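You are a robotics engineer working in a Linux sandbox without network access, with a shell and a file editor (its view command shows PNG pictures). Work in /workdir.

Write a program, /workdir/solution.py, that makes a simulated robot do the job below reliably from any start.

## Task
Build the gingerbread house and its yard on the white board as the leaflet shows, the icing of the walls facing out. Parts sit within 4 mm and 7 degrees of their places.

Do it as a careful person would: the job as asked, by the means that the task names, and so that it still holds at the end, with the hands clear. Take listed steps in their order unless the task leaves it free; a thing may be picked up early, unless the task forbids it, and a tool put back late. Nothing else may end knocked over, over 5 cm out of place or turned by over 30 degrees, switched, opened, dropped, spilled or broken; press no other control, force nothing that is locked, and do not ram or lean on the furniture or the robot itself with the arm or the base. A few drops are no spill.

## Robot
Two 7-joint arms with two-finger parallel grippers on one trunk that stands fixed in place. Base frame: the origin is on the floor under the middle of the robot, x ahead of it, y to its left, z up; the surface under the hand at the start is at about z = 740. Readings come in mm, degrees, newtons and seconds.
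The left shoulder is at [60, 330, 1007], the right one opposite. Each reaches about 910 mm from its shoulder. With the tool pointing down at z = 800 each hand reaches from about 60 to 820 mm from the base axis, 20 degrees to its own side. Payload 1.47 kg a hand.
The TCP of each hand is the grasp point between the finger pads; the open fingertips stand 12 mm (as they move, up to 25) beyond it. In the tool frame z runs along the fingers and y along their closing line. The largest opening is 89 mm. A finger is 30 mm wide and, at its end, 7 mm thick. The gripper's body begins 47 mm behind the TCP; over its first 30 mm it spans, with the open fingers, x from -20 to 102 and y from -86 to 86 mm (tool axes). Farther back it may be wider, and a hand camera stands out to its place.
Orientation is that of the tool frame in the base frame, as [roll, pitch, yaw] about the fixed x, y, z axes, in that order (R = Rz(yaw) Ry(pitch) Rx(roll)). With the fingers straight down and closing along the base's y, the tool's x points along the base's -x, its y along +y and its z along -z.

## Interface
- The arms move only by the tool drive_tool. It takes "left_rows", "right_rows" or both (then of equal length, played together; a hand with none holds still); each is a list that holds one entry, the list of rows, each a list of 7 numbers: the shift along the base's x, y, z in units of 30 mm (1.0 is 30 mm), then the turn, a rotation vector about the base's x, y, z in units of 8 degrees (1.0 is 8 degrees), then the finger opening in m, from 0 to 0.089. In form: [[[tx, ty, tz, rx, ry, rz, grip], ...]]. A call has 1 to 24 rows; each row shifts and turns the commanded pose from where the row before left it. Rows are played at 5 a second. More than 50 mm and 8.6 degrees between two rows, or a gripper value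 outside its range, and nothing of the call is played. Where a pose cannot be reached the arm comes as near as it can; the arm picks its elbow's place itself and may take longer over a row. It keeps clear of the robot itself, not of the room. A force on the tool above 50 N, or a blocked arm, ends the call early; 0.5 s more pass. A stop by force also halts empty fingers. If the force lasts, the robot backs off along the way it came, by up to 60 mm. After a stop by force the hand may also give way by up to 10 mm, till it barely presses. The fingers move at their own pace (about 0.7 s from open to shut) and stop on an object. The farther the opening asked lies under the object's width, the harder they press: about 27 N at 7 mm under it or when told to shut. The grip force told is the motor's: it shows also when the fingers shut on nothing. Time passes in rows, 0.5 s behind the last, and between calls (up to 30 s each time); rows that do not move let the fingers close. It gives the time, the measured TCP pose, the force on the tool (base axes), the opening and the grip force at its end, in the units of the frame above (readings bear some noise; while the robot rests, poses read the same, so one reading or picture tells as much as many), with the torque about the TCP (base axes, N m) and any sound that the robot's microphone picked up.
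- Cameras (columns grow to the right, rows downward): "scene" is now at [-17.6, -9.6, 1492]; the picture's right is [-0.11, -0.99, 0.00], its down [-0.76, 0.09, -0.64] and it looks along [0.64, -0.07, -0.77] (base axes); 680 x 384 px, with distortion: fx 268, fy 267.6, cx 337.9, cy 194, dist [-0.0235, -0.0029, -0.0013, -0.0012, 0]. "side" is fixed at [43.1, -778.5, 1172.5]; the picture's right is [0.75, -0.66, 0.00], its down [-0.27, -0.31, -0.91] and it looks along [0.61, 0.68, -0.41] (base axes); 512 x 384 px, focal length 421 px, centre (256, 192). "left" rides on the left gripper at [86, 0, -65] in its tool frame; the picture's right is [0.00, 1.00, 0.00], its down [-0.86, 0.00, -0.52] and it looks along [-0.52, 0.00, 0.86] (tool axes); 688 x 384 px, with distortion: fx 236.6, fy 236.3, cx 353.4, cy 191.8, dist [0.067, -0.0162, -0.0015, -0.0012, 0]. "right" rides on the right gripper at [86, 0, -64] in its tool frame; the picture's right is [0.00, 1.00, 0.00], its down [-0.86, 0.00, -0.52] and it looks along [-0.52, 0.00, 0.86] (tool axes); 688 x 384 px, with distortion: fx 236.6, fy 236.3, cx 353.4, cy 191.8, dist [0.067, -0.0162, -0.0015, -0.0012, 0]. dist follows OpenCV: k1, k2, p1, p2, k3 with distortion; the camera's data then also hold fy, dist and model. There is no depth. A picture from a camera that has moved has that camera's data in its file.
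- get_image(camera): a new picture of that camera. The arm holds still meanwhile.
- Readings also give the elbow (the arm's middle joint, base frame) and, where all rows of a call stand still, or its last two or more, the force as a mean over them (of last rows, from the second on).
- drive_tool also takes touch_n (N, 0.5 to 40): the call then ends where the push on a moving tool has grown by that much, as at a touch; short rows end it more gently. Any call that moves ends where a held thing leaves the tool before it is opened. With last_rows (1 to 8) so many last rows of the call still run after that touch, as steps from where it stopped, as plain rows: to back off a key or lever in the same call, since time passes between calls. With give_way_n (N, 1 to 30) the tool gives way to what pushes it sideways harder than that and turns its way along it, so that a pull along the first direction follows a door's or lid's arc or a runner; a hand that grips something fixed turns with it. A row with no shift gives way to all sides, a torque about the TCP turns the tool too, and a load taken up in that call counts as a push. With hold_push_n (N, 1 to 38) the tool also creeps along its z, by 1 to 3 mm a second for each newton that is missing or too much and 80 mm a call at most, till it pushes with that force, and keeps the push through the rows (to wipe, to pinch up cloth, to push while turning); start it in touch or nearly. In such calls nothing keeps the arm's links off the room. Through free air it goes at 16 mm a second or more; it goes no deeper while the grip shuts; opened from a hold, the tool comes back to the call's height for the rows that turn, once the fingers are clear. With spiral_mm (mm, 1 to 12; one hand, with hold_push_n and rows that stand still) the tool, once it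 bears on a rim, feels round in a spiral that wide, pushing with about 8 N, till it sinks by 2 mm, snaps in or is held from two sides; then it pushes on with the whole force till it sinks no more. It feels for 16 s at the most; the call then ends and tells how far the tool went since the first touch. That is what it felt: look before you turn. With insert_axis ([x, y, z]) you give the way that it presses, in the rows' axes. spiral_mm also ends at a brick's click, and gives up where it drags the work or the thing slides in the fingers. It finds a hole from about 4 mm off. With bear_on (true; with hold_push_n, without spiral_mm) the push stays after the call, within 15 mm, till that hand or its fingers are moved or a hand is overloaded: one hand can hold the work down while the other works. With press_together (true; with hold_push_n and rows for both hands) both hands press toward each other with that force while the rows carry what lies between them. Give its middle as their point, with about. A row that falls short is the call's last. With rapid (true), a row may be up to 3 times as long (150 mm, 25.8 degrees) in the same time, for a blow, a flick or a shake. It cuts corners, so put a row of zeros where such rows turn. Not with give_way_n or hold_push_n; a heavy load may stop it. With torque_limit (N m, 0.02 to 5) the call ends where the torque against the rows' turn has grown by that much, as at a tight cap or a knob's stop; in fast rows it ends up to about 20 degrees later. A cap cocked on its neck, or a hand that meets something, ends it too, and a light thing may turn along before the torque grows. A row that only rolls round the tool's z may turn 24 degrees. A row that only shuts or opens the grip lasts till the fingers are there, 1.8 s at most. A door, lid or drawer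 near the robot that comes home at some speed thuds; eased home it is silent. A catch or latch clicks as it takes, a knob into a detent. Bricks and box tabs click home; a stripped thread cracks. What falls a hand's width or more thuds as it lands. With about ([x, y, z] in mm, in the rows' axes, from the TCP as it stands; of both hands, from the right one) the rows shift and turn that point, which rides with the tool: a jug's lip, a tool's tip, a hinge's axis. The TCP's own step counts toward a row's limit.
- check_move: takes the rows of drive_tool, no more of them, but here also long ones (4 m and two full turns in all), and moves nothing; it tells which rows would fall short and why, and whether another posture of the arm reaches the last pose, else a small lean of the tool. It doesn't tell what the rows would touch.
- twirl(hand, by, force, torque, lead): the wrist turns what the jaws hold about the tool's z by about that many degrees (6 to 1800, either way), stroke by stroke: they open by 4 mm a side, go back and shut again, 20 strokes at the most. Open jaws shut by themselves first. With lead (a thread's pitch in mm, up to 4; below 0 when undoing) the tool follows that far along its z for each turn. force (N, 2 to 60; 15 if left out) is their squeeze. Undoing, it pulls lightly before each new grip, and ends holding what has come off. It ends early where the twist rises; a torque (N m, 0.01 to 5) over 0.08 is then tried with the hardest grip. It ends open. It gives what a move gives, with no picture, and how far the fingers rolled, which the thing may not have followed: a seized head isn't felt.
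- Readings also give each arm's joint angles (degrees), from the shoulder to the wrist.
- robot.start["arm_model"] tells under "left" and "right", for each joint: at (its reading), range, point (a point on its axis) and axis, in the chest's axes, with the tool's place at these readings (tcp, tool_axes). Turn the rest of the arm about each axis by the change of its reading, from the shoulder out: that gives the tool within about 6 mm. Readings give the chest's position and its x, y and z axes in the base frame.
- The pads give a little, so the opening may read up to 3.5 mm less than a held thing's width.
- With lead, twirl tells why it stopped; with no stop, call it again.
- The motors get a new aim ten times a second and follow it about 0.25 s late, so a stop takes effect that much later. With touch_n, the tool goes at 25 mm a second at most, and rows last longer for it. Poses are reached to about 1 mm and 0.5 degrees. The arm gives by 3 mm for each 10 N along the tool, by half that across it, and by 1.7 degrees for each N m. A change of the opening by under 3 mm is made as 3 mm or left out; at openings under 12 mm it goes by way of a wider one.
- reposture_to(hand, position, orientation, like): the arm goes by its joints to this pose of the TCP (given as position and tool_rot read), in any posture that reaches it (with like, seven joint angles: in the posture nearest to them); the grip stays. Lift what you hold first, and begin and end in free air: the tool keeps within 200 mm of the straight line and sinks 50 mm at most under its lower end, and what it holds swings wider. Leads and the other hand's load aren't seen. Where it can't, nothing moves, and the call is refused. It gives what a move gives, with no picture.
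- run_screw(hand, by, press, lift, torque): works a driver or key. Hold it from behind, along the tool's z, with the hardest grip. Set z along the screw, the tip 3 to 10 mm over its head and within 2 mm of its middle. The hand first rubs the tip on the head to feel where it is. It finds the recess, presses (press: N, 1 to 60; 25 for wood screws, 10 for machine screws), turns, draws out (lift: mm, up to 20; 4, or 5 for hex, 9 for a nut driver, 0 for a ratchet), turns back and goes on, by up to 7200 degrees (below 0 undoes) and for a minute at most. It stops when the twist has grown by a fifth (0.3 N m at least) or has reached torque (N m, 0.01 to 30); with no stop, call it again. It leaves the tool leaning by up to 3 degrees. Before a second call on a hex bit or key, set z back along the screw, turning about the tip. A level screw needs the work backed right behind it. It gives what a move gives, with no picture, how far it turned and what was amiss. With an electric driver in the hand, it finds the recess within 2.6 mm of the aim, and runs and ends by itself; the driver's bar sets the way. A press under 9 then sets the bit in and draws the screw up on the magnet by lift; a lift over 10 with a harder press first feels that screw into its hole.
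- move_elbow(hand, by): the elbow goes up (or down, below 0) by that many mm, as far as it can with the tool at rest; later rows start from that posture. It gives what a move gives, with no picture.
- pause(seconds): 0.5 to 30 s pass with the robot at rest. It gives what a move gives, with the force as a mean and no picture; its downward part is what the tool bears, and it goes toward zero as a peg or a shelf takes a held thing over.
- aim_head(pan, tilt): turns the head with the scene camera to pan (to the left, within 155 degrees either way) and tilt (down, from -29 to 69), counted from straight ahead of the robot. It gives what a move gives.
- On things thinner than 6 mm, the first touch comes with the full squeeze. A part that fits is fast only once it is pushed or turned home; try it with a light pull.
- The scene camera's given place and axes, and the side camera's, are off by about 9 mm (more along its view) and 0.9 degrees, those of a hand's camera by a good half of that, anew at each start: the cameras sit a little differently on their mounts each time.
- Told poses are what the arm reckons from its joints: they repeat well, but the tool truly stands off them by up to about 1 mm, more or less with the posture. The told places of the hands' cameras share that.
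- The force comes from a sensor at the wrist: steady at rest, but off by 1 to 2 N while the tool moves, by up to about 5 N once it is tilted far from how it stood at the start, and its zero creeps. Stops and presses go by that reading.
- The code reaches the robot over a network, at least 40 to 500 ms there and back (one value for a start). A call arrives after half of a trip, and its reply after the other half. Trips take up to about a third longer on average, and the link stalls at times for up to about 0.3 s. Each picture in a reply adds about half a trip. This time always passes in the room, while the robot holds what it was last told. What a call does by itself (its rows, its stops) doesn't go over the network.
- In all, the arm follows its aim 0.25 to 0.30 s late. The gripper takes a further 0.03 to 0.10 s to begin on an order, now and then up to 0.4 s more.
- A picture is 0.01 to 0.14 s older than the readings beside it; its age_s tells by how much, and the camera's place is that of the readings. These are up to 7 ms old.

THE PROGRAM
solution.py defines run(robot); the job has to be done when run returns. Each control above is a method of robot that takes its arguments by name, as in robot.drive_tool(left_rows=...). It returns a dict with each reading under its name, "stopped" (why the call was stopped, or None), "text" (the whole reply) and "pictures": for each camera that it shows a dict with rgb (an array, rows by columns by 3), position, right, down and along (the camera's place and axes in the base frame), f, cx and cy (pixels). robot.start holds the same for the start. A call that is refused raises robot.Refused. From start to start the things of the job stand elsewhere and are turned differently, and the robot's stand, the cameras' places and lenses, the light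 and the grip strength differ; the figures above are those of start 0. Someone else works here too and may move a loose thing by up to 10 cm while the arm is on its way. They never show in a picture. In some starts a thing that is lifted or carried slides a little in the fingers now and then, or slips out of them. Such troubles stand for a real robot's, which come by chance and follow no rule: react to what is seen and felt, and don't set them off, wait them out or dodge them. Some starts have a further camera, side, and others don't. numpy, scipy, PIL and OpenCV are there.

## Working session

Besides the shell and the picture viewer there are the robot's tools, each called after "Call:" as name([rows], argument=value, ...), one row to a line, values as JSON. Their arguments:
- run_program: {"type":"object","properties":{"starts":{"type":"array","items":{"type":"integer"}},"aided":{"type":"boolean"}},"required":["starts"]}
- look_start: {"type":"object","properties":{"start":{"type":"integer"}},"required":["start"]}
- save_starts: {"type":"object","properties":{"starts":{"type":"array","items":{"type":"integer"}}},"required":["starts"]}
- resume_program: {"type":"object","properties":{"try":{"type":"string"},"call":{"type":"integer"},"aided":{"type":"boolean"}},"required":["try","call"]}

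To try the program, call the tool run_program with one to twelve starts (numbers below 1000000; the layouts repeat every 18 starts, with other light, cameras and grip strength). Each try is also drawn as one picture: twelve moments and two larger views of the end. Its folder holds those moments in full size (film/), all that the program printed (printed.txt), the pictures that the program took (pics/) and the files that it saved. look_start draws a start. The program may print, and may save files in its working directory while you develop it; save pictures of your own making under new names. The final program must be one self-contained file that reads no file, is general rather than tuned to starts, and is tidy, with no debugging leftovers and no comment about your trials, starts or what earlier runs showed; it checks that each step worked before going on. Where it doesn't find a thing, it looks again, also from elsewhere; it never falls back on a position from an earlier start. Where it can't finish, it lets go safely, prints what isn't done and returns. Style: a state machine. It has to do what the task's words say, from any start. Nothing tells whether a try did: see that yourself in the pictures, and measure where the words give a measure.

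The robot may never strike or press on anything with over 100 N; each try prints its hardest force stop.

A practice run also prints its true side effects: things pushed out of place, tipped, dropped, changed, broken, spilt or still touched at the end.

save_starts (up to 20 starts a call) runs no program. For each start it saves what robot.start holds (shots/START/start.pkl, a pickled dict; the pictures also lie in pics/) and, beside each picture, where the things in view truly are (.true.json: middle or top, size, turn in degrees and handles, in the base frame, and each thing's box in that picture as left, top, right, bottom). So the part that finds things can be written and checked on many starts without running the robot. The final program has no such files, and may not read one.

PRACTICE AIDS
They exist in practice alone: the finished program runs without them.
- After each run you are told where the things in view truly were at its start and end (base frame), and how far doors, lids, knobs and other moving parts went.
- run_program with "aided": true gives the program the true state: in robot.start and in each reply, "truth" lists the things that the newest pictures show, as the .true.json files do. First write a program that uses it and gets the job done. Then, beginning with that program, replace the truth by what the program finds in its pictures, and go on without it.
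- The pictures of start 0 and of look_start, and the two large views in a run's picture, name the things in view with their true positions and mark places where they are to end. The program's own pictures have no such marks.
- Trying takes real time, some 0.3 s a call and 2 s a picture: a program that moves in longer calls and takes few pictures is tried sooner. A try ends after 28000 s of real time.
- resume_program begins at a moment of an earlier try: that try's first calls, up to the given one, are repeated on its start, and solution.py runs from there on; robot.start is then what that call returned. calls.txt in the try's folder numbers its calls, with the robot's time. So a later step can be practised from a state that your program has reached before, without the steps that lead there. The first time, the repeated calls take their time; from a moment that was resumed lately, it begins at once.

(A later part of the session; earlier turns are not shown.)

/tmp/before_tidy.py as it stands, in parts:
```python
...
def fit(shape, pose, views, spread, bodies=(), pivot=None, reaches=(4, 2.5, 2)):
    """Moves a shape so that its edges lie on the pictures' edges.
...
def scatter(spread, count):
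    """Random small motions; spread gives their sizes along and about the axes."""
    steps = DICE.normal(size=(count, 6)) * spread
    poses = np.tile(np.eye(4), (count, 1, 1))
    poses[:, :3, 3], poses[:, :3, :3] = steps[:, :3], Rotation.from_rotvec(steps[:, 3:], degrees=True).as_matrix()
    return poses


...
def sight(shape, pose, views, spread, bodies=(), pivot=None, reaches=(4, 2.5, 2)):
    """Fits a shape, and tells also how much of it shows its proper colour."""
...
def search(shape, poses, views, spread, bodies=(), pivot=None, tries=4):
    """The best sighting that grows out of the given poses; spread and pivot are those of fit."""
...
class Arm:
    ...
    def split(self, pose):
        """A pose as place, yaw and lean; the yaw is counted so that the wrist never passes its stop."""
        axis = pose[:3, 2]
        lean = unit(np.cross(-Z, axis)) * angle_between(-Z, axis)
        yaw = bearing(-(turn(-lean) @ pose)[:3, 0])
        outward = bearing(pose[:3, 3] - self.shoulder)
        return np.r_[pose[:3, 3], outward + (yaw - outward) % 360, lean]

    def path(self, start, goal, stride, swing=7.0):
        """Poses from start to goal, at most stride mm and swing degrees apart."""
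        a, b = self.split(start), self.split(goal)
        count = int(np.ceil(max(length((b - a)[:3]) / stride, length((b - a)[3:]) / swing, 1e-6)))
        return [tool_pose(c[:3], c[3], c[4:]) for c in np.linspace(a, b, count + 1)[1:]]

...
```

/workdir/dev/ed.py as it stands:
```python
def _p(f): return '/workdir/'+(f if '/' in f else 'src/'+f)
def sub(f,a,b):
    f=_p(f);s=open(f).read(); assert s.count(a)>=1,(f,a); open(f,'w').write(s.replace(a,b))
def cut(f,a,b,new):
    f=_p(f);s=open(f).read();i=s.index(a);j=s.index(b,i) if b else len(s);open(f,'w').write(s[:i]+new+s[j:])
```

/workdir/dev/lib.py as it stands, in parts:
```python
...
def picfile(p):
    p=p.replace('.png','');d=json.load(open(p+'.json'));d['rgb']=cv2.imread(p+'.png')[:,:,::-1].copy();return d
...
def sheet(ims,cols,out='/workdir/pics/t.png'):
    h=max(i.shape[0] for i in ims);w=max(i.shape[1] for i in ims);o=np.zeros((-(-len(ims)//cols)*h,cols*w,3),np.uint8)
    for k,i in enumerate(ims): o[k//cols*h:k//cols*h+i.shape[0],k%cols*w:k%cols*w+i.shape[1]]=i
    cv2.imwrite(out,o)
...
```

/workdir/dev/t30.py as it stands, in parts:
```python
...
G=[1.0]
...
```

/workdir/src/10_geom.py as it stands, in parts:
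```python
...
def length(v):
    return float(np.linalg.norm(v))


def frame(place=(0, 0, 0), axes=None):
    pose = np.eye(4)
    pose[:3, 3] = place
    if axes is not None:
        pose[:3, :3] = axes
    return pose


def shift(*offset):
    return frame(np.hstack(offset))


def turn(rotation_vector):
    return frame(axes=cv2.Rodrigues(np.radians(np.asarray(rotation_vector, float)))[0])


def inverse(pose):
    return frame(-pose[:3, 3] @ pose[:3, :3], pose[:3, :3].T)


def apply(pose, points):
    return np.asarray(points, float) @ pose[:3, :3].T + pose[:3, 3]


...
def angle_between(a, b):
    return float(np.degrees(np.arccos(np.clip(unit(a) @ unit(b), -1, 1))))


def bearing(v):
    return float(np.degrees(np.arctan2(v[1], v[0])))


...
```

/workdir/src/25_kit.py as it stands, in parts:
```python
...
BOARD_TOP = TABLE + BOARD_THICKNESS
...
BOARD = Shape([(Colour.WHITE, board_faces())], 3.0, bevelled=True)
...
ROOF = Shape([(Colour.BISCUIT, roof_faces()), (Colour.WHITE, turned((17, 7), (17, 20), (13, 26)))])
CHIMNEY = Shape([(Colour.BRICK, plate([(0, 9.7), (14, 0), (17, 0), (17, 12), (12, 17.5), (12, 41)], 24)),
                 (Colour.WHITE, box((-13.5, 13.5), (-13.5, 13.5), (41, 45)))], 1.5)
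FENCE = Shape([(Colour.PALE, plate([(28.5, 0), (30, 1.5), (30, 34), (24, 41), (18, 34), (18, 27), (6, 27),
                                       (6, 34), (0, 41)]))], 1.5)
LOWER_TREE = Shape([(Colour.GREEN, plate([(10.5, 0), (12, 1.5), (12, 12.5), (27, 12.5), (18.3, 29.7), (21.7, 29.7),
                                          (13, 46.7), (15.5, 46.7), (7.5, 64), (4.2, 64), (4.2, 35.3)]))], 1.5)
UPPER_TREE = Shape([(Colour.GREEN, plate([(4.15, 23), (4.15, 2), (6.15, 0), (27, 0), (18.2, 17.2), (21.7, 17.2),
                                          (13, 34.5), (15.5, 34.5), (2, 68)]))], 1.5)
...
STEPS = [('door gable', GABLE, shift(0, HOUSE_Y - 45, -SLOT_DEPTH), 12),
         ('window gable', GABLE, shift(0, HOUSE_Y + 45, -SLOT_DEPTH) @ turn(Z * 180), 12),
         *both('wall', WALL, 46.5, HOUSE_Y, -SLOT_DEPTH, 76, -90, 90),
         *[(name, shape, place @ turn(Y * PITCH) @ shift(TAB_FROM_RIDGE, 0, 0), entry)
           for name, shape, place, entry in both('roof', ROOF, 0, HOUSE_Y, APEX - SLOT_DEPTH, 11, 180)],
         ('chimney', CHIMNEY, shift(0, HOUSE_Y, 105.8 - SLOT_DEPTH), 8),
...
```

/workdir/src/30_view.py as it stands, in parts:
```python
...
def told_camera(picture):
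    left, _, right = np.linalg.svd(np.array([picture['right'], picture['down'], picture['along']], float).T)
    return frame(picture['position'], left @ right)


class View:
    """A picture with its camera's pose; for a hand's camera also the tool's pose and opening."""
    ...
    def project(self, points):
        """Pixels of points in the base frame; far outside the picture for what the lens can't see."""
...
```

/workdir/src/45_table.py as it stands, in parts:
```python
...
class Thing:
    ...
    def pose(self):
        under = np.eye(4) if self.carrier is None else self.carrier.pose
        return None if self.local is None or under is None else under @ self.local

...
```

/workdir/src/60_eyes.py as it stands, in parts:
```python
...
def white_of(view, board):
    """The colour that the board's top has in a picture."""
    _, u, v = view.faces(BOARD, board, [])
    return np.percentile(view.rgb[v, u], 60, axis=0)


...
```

Call:
run_program(starts=[122,123,124,137,138,139])

```text
start 122: the program ran to its end; ended at 1494 s after 736 calls; force stops 0; side effects: none; picture: runs/030_start122/film.png
truly, at the start (base frame, mm): snow board middle [640.0, -33.0, 749.0], turned -100.0 degrees; window gable middle [732.0, 390.0, 802.0], turned -88.0 degrees; door gable middle [737.0, 266.0, 802.0], turned -88.0 degrees; gingerbread wall middle [684.0, 388.0, 783.0], turned -88.0 degrees; gingerbread roof middle [537.0, 398.0, 758.0], turned 106.0 degrees; tree lower half middle [665.0, -295.0, 781.0], turned -90.0 degrees; tree upper half middle [710.0, -295.0, 783.0], turned -90.0 degrees; biscuit fence middle [620.0, -295.0, 769.0], turned -90.0 degrees; candy cane middle [696.0, -227.0, 782.0], turned 0.0 degrees; gingerbread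 wall middle [689.0, 264.0, 783.0], turned -88.0 degrees; gingerbread roof middle [576.0, 260.0, 758.0], turned -19.0 degrees; tree lower half middle [665.0, -375.0, 781.0], turned -90.0 degrees; tree upper half middle [710.0, -375.0, 783.0], turned -90.0 degrees; biscuit fence middle [620.0, -375.0, 769.0], turned -90.0 degrees; candy cane middle [696.0, -443.0, 782.0], turned 0.0 degrees; biscuit chimney middle [512.0, -320.0, 767.0], turned -74.0 degrees
truly, at the end (base frame, mm): snow board middle [640.0, -33.0, 749.0], turned -100.0 degrees; window gable middle [723.0, -47.0, 800.0], turned 80.0 degrees; door gable middle [636.0, -32.0, 801.0], turned -100.0 degrees; gingerbread wall middle [687.0, 5.0, 781.0], turned 170.0 degrees; gingerbread roof middle [688.0, 0.0, 842.0], turned 80.0 degrees; tree lower half middle [585.0, 70.0, 779.0], turned -100.0 degrees; tree upper half middle [585.0, 70.0, 793.0], turned 170.0 degrees; biscuit fence middle [697.0, 68.0, 768.0], turned 170.0 degrees; candy cane middle [600.0, 18.0, 782.0], turned 80.0 degrees; gingerbread wall middle [671.0, -86.0, 781.0], turned -10.0 degrees; gingerbread roof middle [671.0, -80.0, 842.0], turned -100.0 degrees; tree lower half middle [552.0, -112.0, 779.0], turned 80.0 degrees; tree upper half middle [552.0, -111.0, 793.0], turned 170.0 degrees; biscuit fence middle [660.0, -148.0, 768.0], turned -10.0 degrees; candy cane middle [586.0, -69.0, 782.0], turned -100.0 degrees; biscuit chimney middle [679.0, -40.0, 875.0], turned -100.0 degrees
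The house and its yard are built.

start 123: the program ran to its end; ended at 1320 s after 581 calls; force stops 0; side effects: none; picture: runs/030_start123/film.png
truly, at the start (base frame, mm): snow board middle [722.0, 45.0, 749.0], turned -108.0 degrees; window gable middle [817.0, 418.0, 802.0], turned -108.0 degrees; door gable middle [778.0, 301.0, 802.0], turned -108.0 degrees; gingerbread wall middle [771.0, 434.0, 783.0], turned -108.0 degrees; gingerbread roof middle [648.0, 473.0, 758.0], turned 117.0 degrees; tree lower half middle [715.0, -245.0, 781.0], turned -90.0 degrees; tree upper half middle [760.0, -245.0, 783.0], turned -90.0 degrees; biscuit fence middle [670.0, -245.0, 769.0], turned -90.0 degrees; candy cane middle [746.0, -177.0, 782.0], turned 0.0 degrees; gingerbread wall middle [732.0, 316.0, 783.0], turned -108.0 degrees; gingerbread roof middle [613.0, 356.0, 758.0], turned -108.0 degrees; tree lower half middle [715.0, -325.0, 781.0], turned -90.0 degrees; tree upper half middle [760.0, -325.0, 783.0], turned -90.0 degrees; biscuit fence middle [670.0, -325.0, 769.0], turned -90.0 degrees; candy cane middle [746.0, -393.0, 782.0], turned 0.0 degrees; biscuit chimney middle [525.0, -9.0, 762.0], turned 158.0 degrees
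truly, at the end (base frame, mm): snow board middle [722.0, 45.0, 749.0], turned -108.0 degrees; window gable middle [803.0, 19.0, 800.0], turned 72.0 degrees; door gable middle [718.0, 48.0, 801.0], turned -108.0 degrees; gingerbread wall middle [775.0, 77.0, 781.0], turned 162.0 degrees; gingerbread roof middle [774.0, 72.0, 842.0], turned 72.0 degrees; tree lower half middle [682.0, 156.0, 779.0], turned -110.0 degrees; tree upper half middle [681.0, 157.0, 793.0], turned 161.0 degrees; biscuit fence middle [794.0, 136.0, 768.0], turned -18.0 degrees; candy cane middle [690.0, 102.0, 782.0], turned 72.0 degrees; gingerbread wall middle [746.0, -11.0, 781.0], turned -18.0 degrees; gingerbread roof middle [747.0, -5.0, 842.0], turned -109.0 degrees; tree lower half middle [625.0, -19.0, 779.0], turned -108.0 degrees; tree upper half middle [626.0, -19.0, 793.0], turned 162.0 degrees; biscuit fence middle [726.0, -70.0, 768.0], turned 162.0 degrees; candy cane middle [663.0, 18.0, 782.0], turned -108.0 degrees; biscuit chimney middle [760.0, 34.0, 875.0], turned -109.0 degrees
The house and its yard are built.

start 124: the program ran to its end; ended at 1001 s after 533 calls; force stops 0; side effects: none; picture: runs/030_start124/film.png
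truly, at the start (base frame, mm): snow board middle [528.0, -22.0, 749.0], turned -90.0 degrees; window gable middle [667.0, 331.0, 802.0], turned -100.0 degrees; door gable middle [646.0, 209.0, 802.0], turned -100.0 degrees; gingerbread wall middle [620.0, 339.0, 783.0], turned -100.0 degrees; gingerbread roof middle [480.0, 378.0, 758.0], turned 71.0 degrees; tree lower half middle [565.0, -295.0, 781.0], turned -90.0 degrees; tree upper half middle [610.0, -295.0, 783.0], turned -90.0 degrees; biscuit fence middle [520.0, -295.0, 769.0], turned -90.0 degrees; candy cane middle [596.0, -227.0, 782.0], turned 0.0 degrees; gingerbread wall middle [599.0, 217.0, 783.0], turned -100.0 degrees; gingerbread roof middle [475.0, 239.0, 758.0], turned -100.0 degrees; tree lower half middle [565.0, -375.0, 781.0], turned -90.0 degrees; tree upper half middle [610.0, -375.0, 783.0], turned -90.0 degrees; biscuit fence middle [520.0, -375.0, 769.0], turned -90.0 degrees; candy cane middle [596.0, -443.0, 782.0], turned 0.0 degrees; biscuit chimney middle [374.0, -133.0, 762.0], turned -14.0 degrees
truly, at the end (base frame, mm): snow board middle [528.0, -22.0, 749.0], turned -90.0 degrees; window gable middle [614.0, -22.0, 800.0], turned 90.0 degrees; door gable middle [524.0, -21.0, 800.0], turned -90.0 degrees; gingerbread wall middle [569.0, 24.0, 781.0], turned 180.0 degrees; gingerbread roof middle [569.0, 19.0, 842.0], turned 90.0 degrees; tree lower half middle [457.0, 71.0, 779.0], turned -90.0 degrees; tree upper half middle [457.0, 72.0, 793.0], turned 179.0 degrees; biscuit fence middle [569.0, 88.0, 768.0], turned 179.0 degrees; candy cane middle [480.0, 23.0, 782.0], turned 89.0 degrees; gingerbread wall middle [568.0, -70.0, 781.0], turned 0.0 degrees; gingerbread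 roof middle [569.0, -63.0, 842.0], turned -90.0 degrees; tree lower half middle [455.0, -113.0, 779.0], turned 89.0 degrees; tree upper half middle [456.0, -113.0, 793.0], turned -1.0 degrees; biscuit fence middle [567.0, -131.0, 768.0], turned -1.0 degrees; candy cane middle [479.0, -65.0, 782.0], turned -91.0 degrees; biscuit chimney middle [568.0, -22.0, 875.0], turned 90.0 degrees
The house and its yard are built.

start 137: the program ran to its end; ended at 1067 s after 540 calls; force stops 0; side effects: none; picture: runs/030_start137/film.png
truly, at the start (base frame, mm): snow board middle [536.0, -52.0, 749.0], turned -92.0 degrees; window gable middle [620.0, 375.0, 802.0], turned -89.0 degrees; door gable middle [622.0, 251.0, 802.0], turned -89.0 degrees; gingerbread wall middle [572.0, 374.0, 783.0], turned -89.0 degrees; gingerbread roof middle [484.0, 375.0, 758.0], turned 165.0 degrees; tree lower half middle [565.0, -345.0, 781.0], turned -90.0 degrees; tree upper half middle [610.0, -345.0, 783.0], turned -90.0 degrees; biscuit fence middle [520.0, -345.0, 769.0], turned -90.0 degrees; candy cane middle [596.0, -277.0, 782.0], turned 0.0 degrees; gingerbread wall middle [574.0, 250.0, 783.0], turned -89.0 degrees; gingerbread roof middle [475.0, 224.0, 758.0], turned -99.0 degrees; tree lower half middle [565.0, -425.0, 781.0], turned -90.0 degrees; tree upper half middle [610.0, -425.0, 783.0], turned -90.0 degrees; biscuit fence middle [520.0, -425.0, 769.0], turned -90.0 degrees; candy cane middle [596.0, -493.0, 782.0], turned 0.0 degrees; biscuit chimney middle [794.0, -339.0, 762.0], turned 7.0 degrees
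truly, at the end (base frame, mm): snow board middle [536.0, -52.0, 749.0], turned -92.0 degrees; window gable middle [622.0, -54.0, 800.0], turned 88.0 degrees; door gable middle [532.0, -52.0, 800.0], turned -92.0 degrees; gingerbread wall middle [577.0, -7.0, 781.0], turned 178.0 degrees; gingerbread roof middle [578.0, -12.0, 842.0], turned 88.0 degrees; tree lower half middle [467.0, 42.0, 779.0], turned 88.0 degrees; tree upper half middle [468.0, 43.0, 793.0], turned -2.0 degrees; biscuit fence middle [580.0, 55.0, 767.0], turned -2.0 degrees; candy cane middle [489.0, -7.0, 782.0], turned 88.0 degrees; gingerbread wall middle [574.0, -100.0, 781.0], turned -2.0 degrees; gingerbread roof middle [575.0, -94.0, 842.0], turned -92.0 degrees; tree lower half middle [461.0, -143.0, 779.0], turned 88.0 degrees; tree upper half middle [462.0, -142.0, 793.0], turned -2.0 degrees; biscuit fence middle [573.0, -162.0, 768.0], turned -2.0 degrees; candy cane middle [486.0, -95.0, 782.0], turned -93.0 degrees; biscuit chimney middle [576.0, -53.0, 875.0], turned 88.0 degrees
The house and its yard are built.

start 138: the program ran to its end; ended at 1101 s after 511 calls; force stops 0; side effects: none; picture: runs/030_start138/film.png
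truly, at the start (base frame, mm): snow board middle [559.0, -36.0, 749.0], turned -95.0 degrees; window gable middle [708.0, 384.0, 802.0], turned -114.0 degrees; door gable middle [658.0, 270.0, 802.0], turned -114.0 degrees; gingerbread wall middle [664.0, 403.0, 783.0], turned -114.0 degrees; gingerbread roof middle [549.0, 454.0, 758.0], turned -114.0 degrees; tree lower half middle [565.0, -295.0, 781.0], turned -90.0 degrees; tree upper half middle [610.0, -295.0, 783.0], turned -90.0 degrees; biscuit fence middle [520.0, -295.0, 769.0], turned -90.0 degrees; candy cane middle [596.0, -227.0, 782.0], turned 0.0 degrees; gingerbread wall middle [614.0, 289.0, 783.0], turned -114.0 degrees; gingerbread roof middle [499.0, 340.0, 758.0], turned -114.0 degrees; tree lower half middle [565.0, -375.0, 781.0], turned -90.0 degrees; tree upper half middle [610.0, -375.0, 783.0], turned -90.0 degrees; biscuit fence middle [520.0, -375.0, 769.0], turned -90.0 degrees; candy cane middle [596.0, -443.0, 782.0], turned 0.0 degrees; biscuit chimney middle [353.0, -251.0, 762.0], turned -121.0 degrees
truly, at the end (base frame, mm): snow board middle [559.0, -36.0, 749.0], turned -95.0 degrees; window gable middle [645.0, -43.0, 800.0], turned 85.0 degrees; door gable middle [555.0, -35.0, 800.0], turned -95.0 degrees; gingerbread wall middle [602.0, 7.0, 781.0], turned 175.0 degrees; gingerbread roof middle [603.0, 2.0, 842.0], turned 85.0 degrees; tree lower half middle [495.0, 61.0, 779.0], turned -95.0 degrees; tree upper half middle [496.0, 62.0, 793.0], turned 175.0 degrees; biscuit fence middle [609.0, 70.0, 768.0], turned 175.0 degrees; candy cane middle [515.0, 12.0, 782.0], turned 85.0 degrees; gingerbread wall middle [595.0, -86.0, 781.0], turned -4.0 degrees;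 gingerbread roof middle [597.0, -80.0, 842.0], turned -95.0 degrees; tree lower half middle [480.0, -122.0, 779.0], turned 85.0 degrees; tree upper half middle [480.0, -122.0, 793.0], turned -5.0 degrees; biscuit fence middle [590.0, -148.0, 768.0], turned -5.0 degrees; candy cane middle [507.0, -76.0, 782.0], turned -95.0 degrees; biscuit chimney middle [599.0, -39.0, 875.0], turned -95.0 degrees
The house and its yard are built.

start 139: the program ran to its end; ended at 1249 s after 632 calls; force stops 0; side effects: none; picture: runs/030_start139/film.png
truly, at the start (base frame, mm): snow board middle [604.0, 74.0, 749.0], turned -84.0 degrees; window gable middle [726.0, 522.0, 802.0], turned -90.0 degrees; door gable middle [725.0, 398.0, 802.0], turned -90.0 degrees; gingerbread wall middle [678.0, 523.0, 783.0], turned -90.0 degrees; gingerbread roof middle [594.0, 528.0, 758.0], turned 97.0 degrees; tree lower half middle [615.0, -195.0, 781.0], turned -90.0 degrees; tree upper half middle [660.0, -195.0, 783.0], turned -90.0 degrees; biscuit fence middle [570.0, -195.0, 769.0], turned -90.0 degrees; candy cane middle [646.0, -127.0, 782.0], turned 0.0 degrees; gingerbread wall middle [677.0, 399.0, 783.0], turned -90.0 degrees; gingerbread roof middle [551.0, 400.0, 758.0], turned -90.0 degrees; tree lower half middle [615.0, -275.0, 781.0], turned -90.0 degrees; tree upper half middle [660.0, -275.0, 783.0], turned -90.0 degrees; biscuit fence middle [570.0, -275.0, 769.0], turned -90.0 degrees; candy cane middle [646.0, -343.0, 782.0], turned 0.0 degrees; biscuit chimney middle [430.0, 116.0, 762.0], turned 173.0 degrees
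truly, at the end (base frame, mm): snow board middle [604.0, 74.0, 749.0], turned -84.0 degrees; window gable middle [689.0, 83.0, 800.0], turned 96.0 degrees; door gable middle [599.0, 73.0, 800.0], turned -84.0 degrees; gingerbread wall middle [639.0, 125.0, 781.0], turned -174.0 degrees; gingerbread roof middle [640.0, 119.0, 842.0], turned 96.0 degrees; tree lower half middle [523.0, 159.0, 779.0], turned -84.0 degrees; tree upper half middle [522.0, 158.0, 793.0], turned -174.0 degrees; biscuit fence middle [632.0, 186.0, 768.0], turned 6.0 degrees; candy cane middle [550.0, 113.0, 782.0], turned 95.0 degrees; gingerbread wall middle [649.0, 32.0, 781.0], turned 6.0 degrees; gingerbread roof middle [649.0, 37.0, 842.0], turned -84.0 degrees; tree lower half middle [542.0, -25.0, 779.0], turned -84.0 degrees; tree upper half middle [542.0, -25.0, 793.0], turned 6.0 degrees; biscuit fence middle [656.0, -30.0, 768.0], turned -174.0 degrees; candy cane middle [561.0, 25.0, 782.0], turned -84.0 degrees; biscuit chimney middle [643.0, 78.0, 875.0], turned 96.0 degrees
The house and its yard are built.
```

```bash
cd /workdir; ls runs/030_start122 runs/030_start122/film; ls runs/030_start122/pics | tail -8; tail -5 runs/030_start122/calls.txt | cut -c1-300; cat dev/fin.py; for r in runs/030*; do echo $r $(grep -ci "thud" $r/calls.txt) $(grep -ci "left the tool" $r/calls.txt); done
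```

```text
runs/030_start122:
calls.txt
film
film.png
pics
printed.txt
solution.py

runs/030_start122/film:
00_0s.png
01_42s.png
02_75s.png
03_144s.png
04_269s.png
05_375s.png
06_593s.png
07_744s.png
08_920s.png
09_1104s.png
10_1254s.png
11_1494s.png
783_right.json
783_right.png
785_right.json
785_right.png
787_right.json
787_right.png
789_right.json
789_right.png
732 1476.5 s get_image
733 1481.4 s drive_tool
734 1481.4 s get_image
735 1491.9 s drive_tool
736 1494.0 s reposture_to
"fin.py RUNPREFIX...: sheet of the last close views of the finished work"
from rv import *
ims=[]
for d in sorted(sum((glob.glob(f'/workdir/runs/{a}*') for a in sys.argv[1:]),[])):
    R=rec(d);ids=[i for i,r in enumerate(R) if r['state']=='inspect'][-3:]
    for i in ids[:2]:
        v=vw(R[i]);b=[p for n,p in R[i]['bodies'] if n=='board'][0];u=v.project(apply(b,[(0,-20,30)]))[0]
        im=cv2.resize(np.clip(v.rgb[:,:,::-1],0,255).astype(np.uint8),None,fx=1.3,fy=1.3,interpolation=cv2.INTER_CUBIC)
        im=cv2.getRectSubPix(im,(400,340),(float(u[0]*1.3),float(u[1]*1.3)))[::-1,::-1].copy();cv2.putText(im,d.split('/')[-1],(3,14),0,.5,(255,0,0),1);ims.append(im)
sheet(ims,4)
runs/030_start122 0 0
runs/030_start123 0 0
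runs/030_start124 0 0
runs/030_start137 0 0
runs/030_start138 0 0
runs/030_start139 0 0
```

View /workdir/runs/030_start122/film.png

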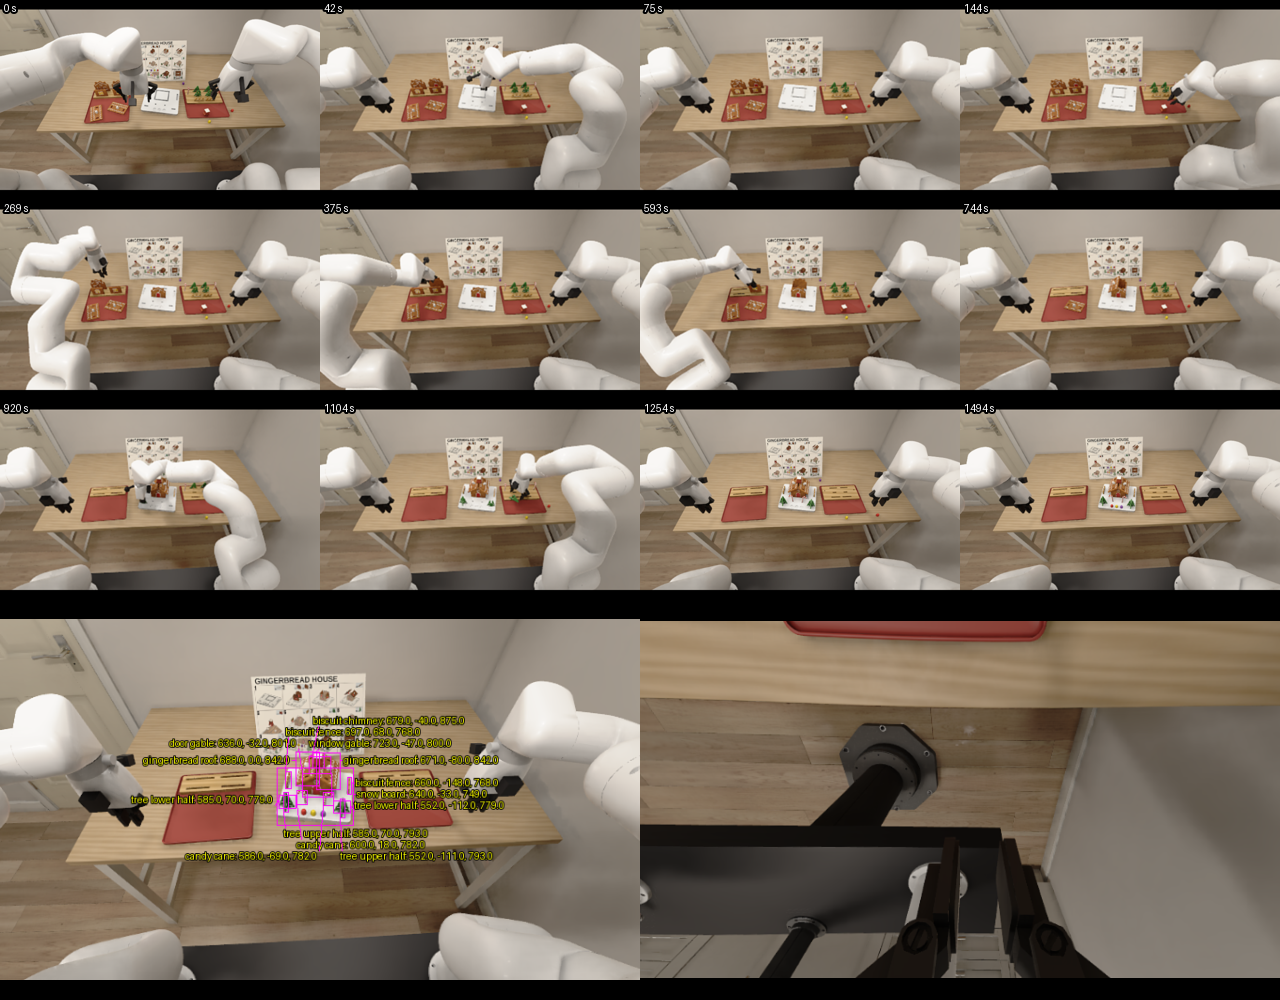

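```bash
cd /workdir/dev; cat > chk.py <<'E'
"chk.py: ends.txt lines 'RUNDIR bx by byaw | 15 x (x y z yaw)' in the reply's order; errors against the places, and gumdrops from the last pictures"
from rv import *
import re
ORDER=[1,0,2,4,9,11,7,13,3,5,10,12,8,14,6]
ims=[]
for line in open('ends.txt'):
    d,rest=line.split(None,1)
    if not any(d.startswith(a) for a in sys.argv[1:]): continue
    n=np.array(re.findall(r'-?[\d.]+',rest),float);B=shift(n[0],n[1],BOARD_TOP)@turn(Z*n[2]);P=n[3:].reshape(-1,4);out=[]
    for k,p in zip(ORDER,P):
        name,sh,local,_=STEPS[k];g=B@local
        dy=(p[3]-bearing(g[:3,0])+(90 if sh is ROOF else 0));per=180 if sh in(FENCE,LOWER_TREE,UPPER_TREE,CHIMNEY,ROOF) else 360
        out.append((length(apply(g,sh.middle)-p[:3]),abs((dy+per/2)%per-per/2),name))
    pics=sorted(glob.glob(f'/workdir/runs/{d}/pics/*.png'),key=lambda f:int(os.path.basename(f).split('_')[0]))[-3:]
    bodies=[(sh,B@l) for _,sh,l,_ in STEPS];G=[]
    V=[]
    for f in pics:
        pc=picfile(f);v=View(pc,told_camera(pc),(1,1,1));v=View(pc,told_camera(pc),white_of(v,B))
        s=search(BOARD,B@scatter((6,6,6,0,0,1),1500),[v],(5,5,5,.5,.5,1),bodies).pose
        s=fit(BOARD,s,[v],(5,5,5,2,2,2),bodies,pivot=s);v.pose=B@inverse(s.pose)@v.pose;V.append(v)
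    for i in(15,16,17):
        _,sh,l,_=STEPS[i];s=sight(sh,B@l,V,(4,4,4,8,8,.1),bodies[:i]+bodies[i+1:],None,(7,4,2.5,2))
        G.append(f"{length(apply(s.pose,sh.middle)-apply(B@l,sh.middle)):.1f}mm/{angle_between(Z,s.pose[:3,2]):.0f}° s{s.support:.2f} c{s.colour:.2f}")
    print(d,'worst %.1f mm (%s)'%max(out)[::2],'worst %.0f° (%s)'%max(o[1:] for o in out),'| gum',*G)
    for v in V[:2]:
        u=v.project(apply(B,[(0,-20,30)]))[0];im=cv2.resize(np.clip(v.rgb[:,:,::-1],0,255).astype(np.uint8),None,fx=1.3,fy=1.3,interpolation=cv2.INTER_CUBIC)
        im=cv2.getRectSubPix(im,(400,340),(float(u[0]*1.3),float(u[1]*1.3)))[::-1,::-1].copy();cv2.putText(im,d,(3,14),0,.5,(255,0,0),1);ims.append(im)
sheet(ims,4)
E
cat > ends.txt <<'E'
030_start122 640 -33 -100 | 723 -47 800 80  636 -32 801 -100  687 5 781 170  688 0 842 80  585 70 779 -100  585 70 793 170  697 68 768 170  600 18 782 80  671 -86 781 -10  671 -80 842 -100  552 -112 779 80  552 -111 793 170  660 -148 768 -10  586 -69 782 -100  679 -40 875 -100
030_start123 722 45 -108 | 803 19 800 72  718 48 801 -108  775 77 781 162  774 72 842 72  682 156 779 -110  681 157 793 161  794 136 768 -18  690 102 782 72  746 -11 781 -18  747 -5 842 -109  625 -19 779 -108  626 -19 793 162  726 -70 768 162  663 18 782 -108  760 34 875 -109
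030_start124 528 -22 -90 | 614 -22 800 90  524 -21 800 -90  569 24 781 180  569 19 842 90  457 71 779 -90  457 72 793 179  569 88 768 179  480 23 782 89  568 -70 781 0  569 -63 842 -90  455 -113 779 89  456 -113 793 -1  567 -131 768 -1  479 -65 782 -91  568 -22 875 90
030_start137 536 -52 -92 | 622 -54 800 88  532 -52 800 -92  577 -7 781 178  578 -12 842 88  467 42 779 88  468 43 793 -2  580 55 767 -2  489 -7 782 88  574 -100 781 -2  575 -94 842 -92  461 -143 779 88  462 -142 793 -2  573 -162 768 -2  486 -95 782 -93  576 -53 875 88
030_start138 559 -36 -95 | 645 -43 800 85  555 -35 800 -95  602 7 781 175  603 2 842 85  495 61 779 -95  496 62 793 175  609 70 768 175  515 12 782 85  595 -86 781 -4  597 -80 842 -95  480 -122 779 85  480 -122 793 -5  590 -148 768 -5  507 -76 782 -95  599 -39 875 -95
030_start139 604 74 -84 | 689 83 800 96  599 73 800 -84  639 125 781 -174  640 119 842 96  523 159 779 -84  522 158 793 -174  632 186 768 6  550 113 782 95  649 32 781 6  649 37 842 -84  542 -25 779 -84  542 -25 793 6  656 -30 768 -174  561 25 782 -84  643 78 875 96
E
python chk.py 030; for r in ../runs/030*; do echo $r $(ls $r/pics | grep -c scene.png) $(ls $r/pics | grep -c png); done
```

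```text
030_start122 worst 2.5 mm (left roof) worst 90° (right roof) | gum 0.8mm/6° s0.66 c0.17 1.6mm/5° s0.64 c0.71 1.1mm/2° s0.70 c0.89
030_start123 worst 3.0 mm (left roof) worst 90° (left roof) | gum 1.3mm/1° s0.64 c0.60 1.8mm/3° s0.68 c0.85 1.5mm/2° s0.62 c0.83
030_start124 worst 2.3 mm (right roof) worst 90° (right roof) | gum 8.1mm/13° s0.63 c0.25 11.2mm/13° s0.58 c0.75 10.0mm/3° s0.58 c0.82
030_start137 worst 2.6 mm (left roof) worst 90° (right roof) | gum 1.0mm/1° s0.81 c0.33 1.1mm/0° s0.73 c0.83 1.8mm/1° s0.70 c0.95
030_start138 worst 2.8 mm (left roof) worst 90° (right roof) | gum 5.9mm/2° s0.56 c0.28 4.2mm/8° s0.49 c0.59 7.8mm/1° s0.54 c0.66
030_start139 worst 2.7 mm (right roof) worst 90° (right roof) | gum 1.8mm/0° s0.68 c0.56 0.8mm/1° s0.73 c0.80 1.1mm/1° s0.81 c0.97
../runs/030_start122 9 241
../runs/030_start123 5 185
../runs/030_start124 4 169
../runs/030_start137 5 166
../runs/030_start138 4 162
../runs/030_start139 7 210
```

View /workdir/pics/t.png

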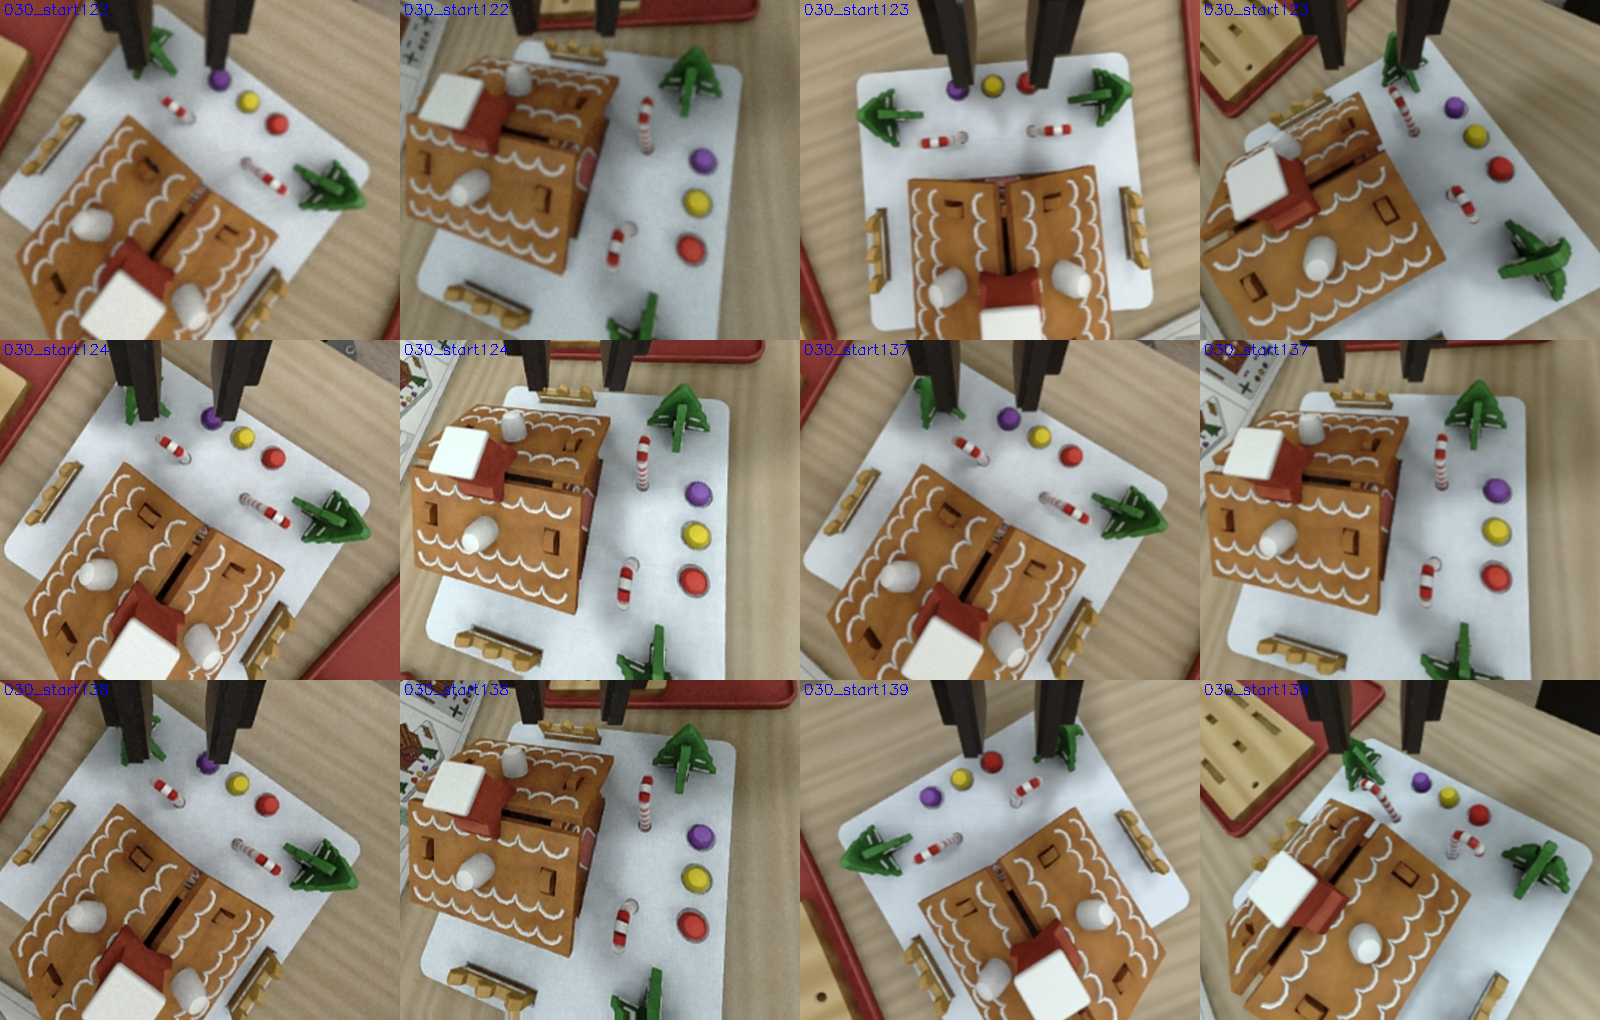

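```bash
cd /workdir/dev; python - <<'E'
from ed import *
sub('dev/chk.py',"+(90 if sh is ROOF else 0))",")")
sub('dev/chk.py',"        out.append((","        if sh is ROOF and 'v' in sys.argv: print('   ',name,((p[:3]-apply(g,sh.middle))@g[:3,:3]).round(1))\n        out.append((")
cut('dev/chk.py',"    V=[]\n","    print(d,",'''    V=[]
    for f in pics:
        pc=picfile(f);cam=told_camera(pc);tool=cam@inverse(frame((86,0,-64.5),np.array([[0,1,0],[-.856,0,-.517],[-.517,0,.856]]).T))
        v=View(pc,cam,(1,1,1),tool,20);v=View(pc,cam,white_of(v,B),tool,20)
        s=max((fit(BOARD,search(BOARD,B@scatter((7,7,7,.5,.5,1),2500),[v],(5,5,5,.5,.5,1),bodies).pose,[v],(5,5,5,2,2,2),bodies) for _ in range(4)),key=lambda s:s.support)
        v.fingers=[(v.fingers[0][0],B@inverse(s.pose)@tool)];v.pose=B@inverse(s.pose)@v.pose;v.s=s.support;V.append(v)
    for i in(15,16,17):
        _,sh,l,_=STEPS[i];s=sight(sh,B@l,V,(4,4,4,8,8,.1),bodies[:i]+bodies[i+1:],None,(7,4,2.5,2))
        G.append(f"{length(apply(s.pose,sh.middle)-apply(B@l,sh.middle)):.1f}mm/{angle_between(Z,s.pose[:3,2]):.0f}° s{s.support:.2f}")
    G.append('board '+str([round(v.s,2) for v in V]))
''')
E
python chk.py 030 v
```

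```text
    left roof [ 1.8 -1.5  0.6]
    right roof [ 1.9 -1.3  0.6]
030_start122 worst 2.5 mm (left roof) worst 0° (window gable) | gum 0.8mm/6° s0.66 1.5mm/4° s0.65 1.1mm/3° s0.75 board [0.86, 0.86, 0.89]
    left roof [ 2.6 -1.1  1.1]
    right roof [ 1.  -0.8  0. ]
030_start123 worst 3.0 mm (left roof) worst 2° (left lower tree half) | gum 2.1mm/1° s0.68 2.2mm/3° s0.68 1.8mm/1° s0.63 board [0.9, 0.89, 0.7]
    left roof [ 2.  -1.   0.7]
    right roof [2.  1.  0.7]
030_start124 worst 2.3 mm (right roof) worst 1° (right upper tree half) | gum 0.7mm/0° s0.81 0.6mm/2° s0.72 1.6mm/2° s0.80 board [0.88, 0.91, 0.87]
    left roof [ 2.3 -0.6  0.9]
    right roof [1.7 0.4 0.5]
030_start137 worst 2.6 mm (left roof) worst 1° (right candy cane) | gum 1.0mm/1° s0.80 0.8mm/0° s0.73 1.6mm/0° s0.75 board [0.85, 0.9, 0.91]
    left roof [ 2.5 -0.5  1.1]
    right roof [1.6 1.7 0.4]
030_start138 worst 2.8 mm (left roof) worst 1° (right wall) | gum 0.5mm/1° s0.80 1.2mm/2° s0.73 1.1mm/1° s0.81 board [0.92, 0.91, 0.94]
    left roof [ 2.  -0.5  0.7]
    right roof [2.4 0.9 1. ]
030_start139 worst 2.7 mm (right roof) worst 1° (left candy cane) | gum 1.9mm/1° s0.71 0.7mm/1° s0.73 1.1mm/1° s0.81 board [0.78, 0.89, 0.88]
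```

```bash
cd /workdir/dev; cat > seeks.py <<'E'
"seeks.py RUNPREFIX: for each head picture after the survey: the hand picture before it, and two after it"
from lib import *
ims=[]
for d in sorted(sum((glob.glob(f'/workdir/runs/{a}*') for a in sys.argv[1:]),[])):
    P=sorted(glob.glob(d+'/pics/*.png'),key=lambda f:int(os.path.basename(f).split('_')[0]));S=[i for i,f in enumerate(P) if 'scene' in f]
    print(d,[os.path.basename(P[i]) for i in S])
    for i in S:
        if i<30: continue
        for j in(i-1,i+1):
            im=cv2.imread(P[j]);im=cv2.resize(im[::-1,::-1],(480,268),interpolation=cv2.INTER_AREA);cv2.putText(im,d[-3:]+' '+os.path.basename(P[j]),(3,14),0,.5,(0,255,255),1);ims.append(im)
sheet(ims,4)
E
python seeks.py 030
```

```text
/workdir/runs/030_start122 ['000_scene.png', '004_scene.png', '005_scene.png', '043_scene.png', '186_scene.png', '369_scene.png', '559_scene.png', '671_scene.png', '699_scene.png']
/workdir/runs/030_start123 ['000_scene.png', '004_scene.png', '005_scene.png', '044_scene.png', '205_scene.png']
/workdir/runs/030_start124 ['000_scene.png', '004_scene.png', '005_scene.png', '043_scene.png']
/workdir/runs/030_start137 ['000_scene.png', '004_scene.png', '005_scene.png', '025_scene.png', '063_scene.png']
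/workdir/runs/030_start138 ['000_scene.png', '004_scene.png', '005_scene.png', '043_scene.png']
/workdir/runs/030_start139 ['000_scene.png', '004_scene.png', '005_scene.png', '043_scene.png', '276_scene.png', '313_scene.png', '486_scene.png']
```

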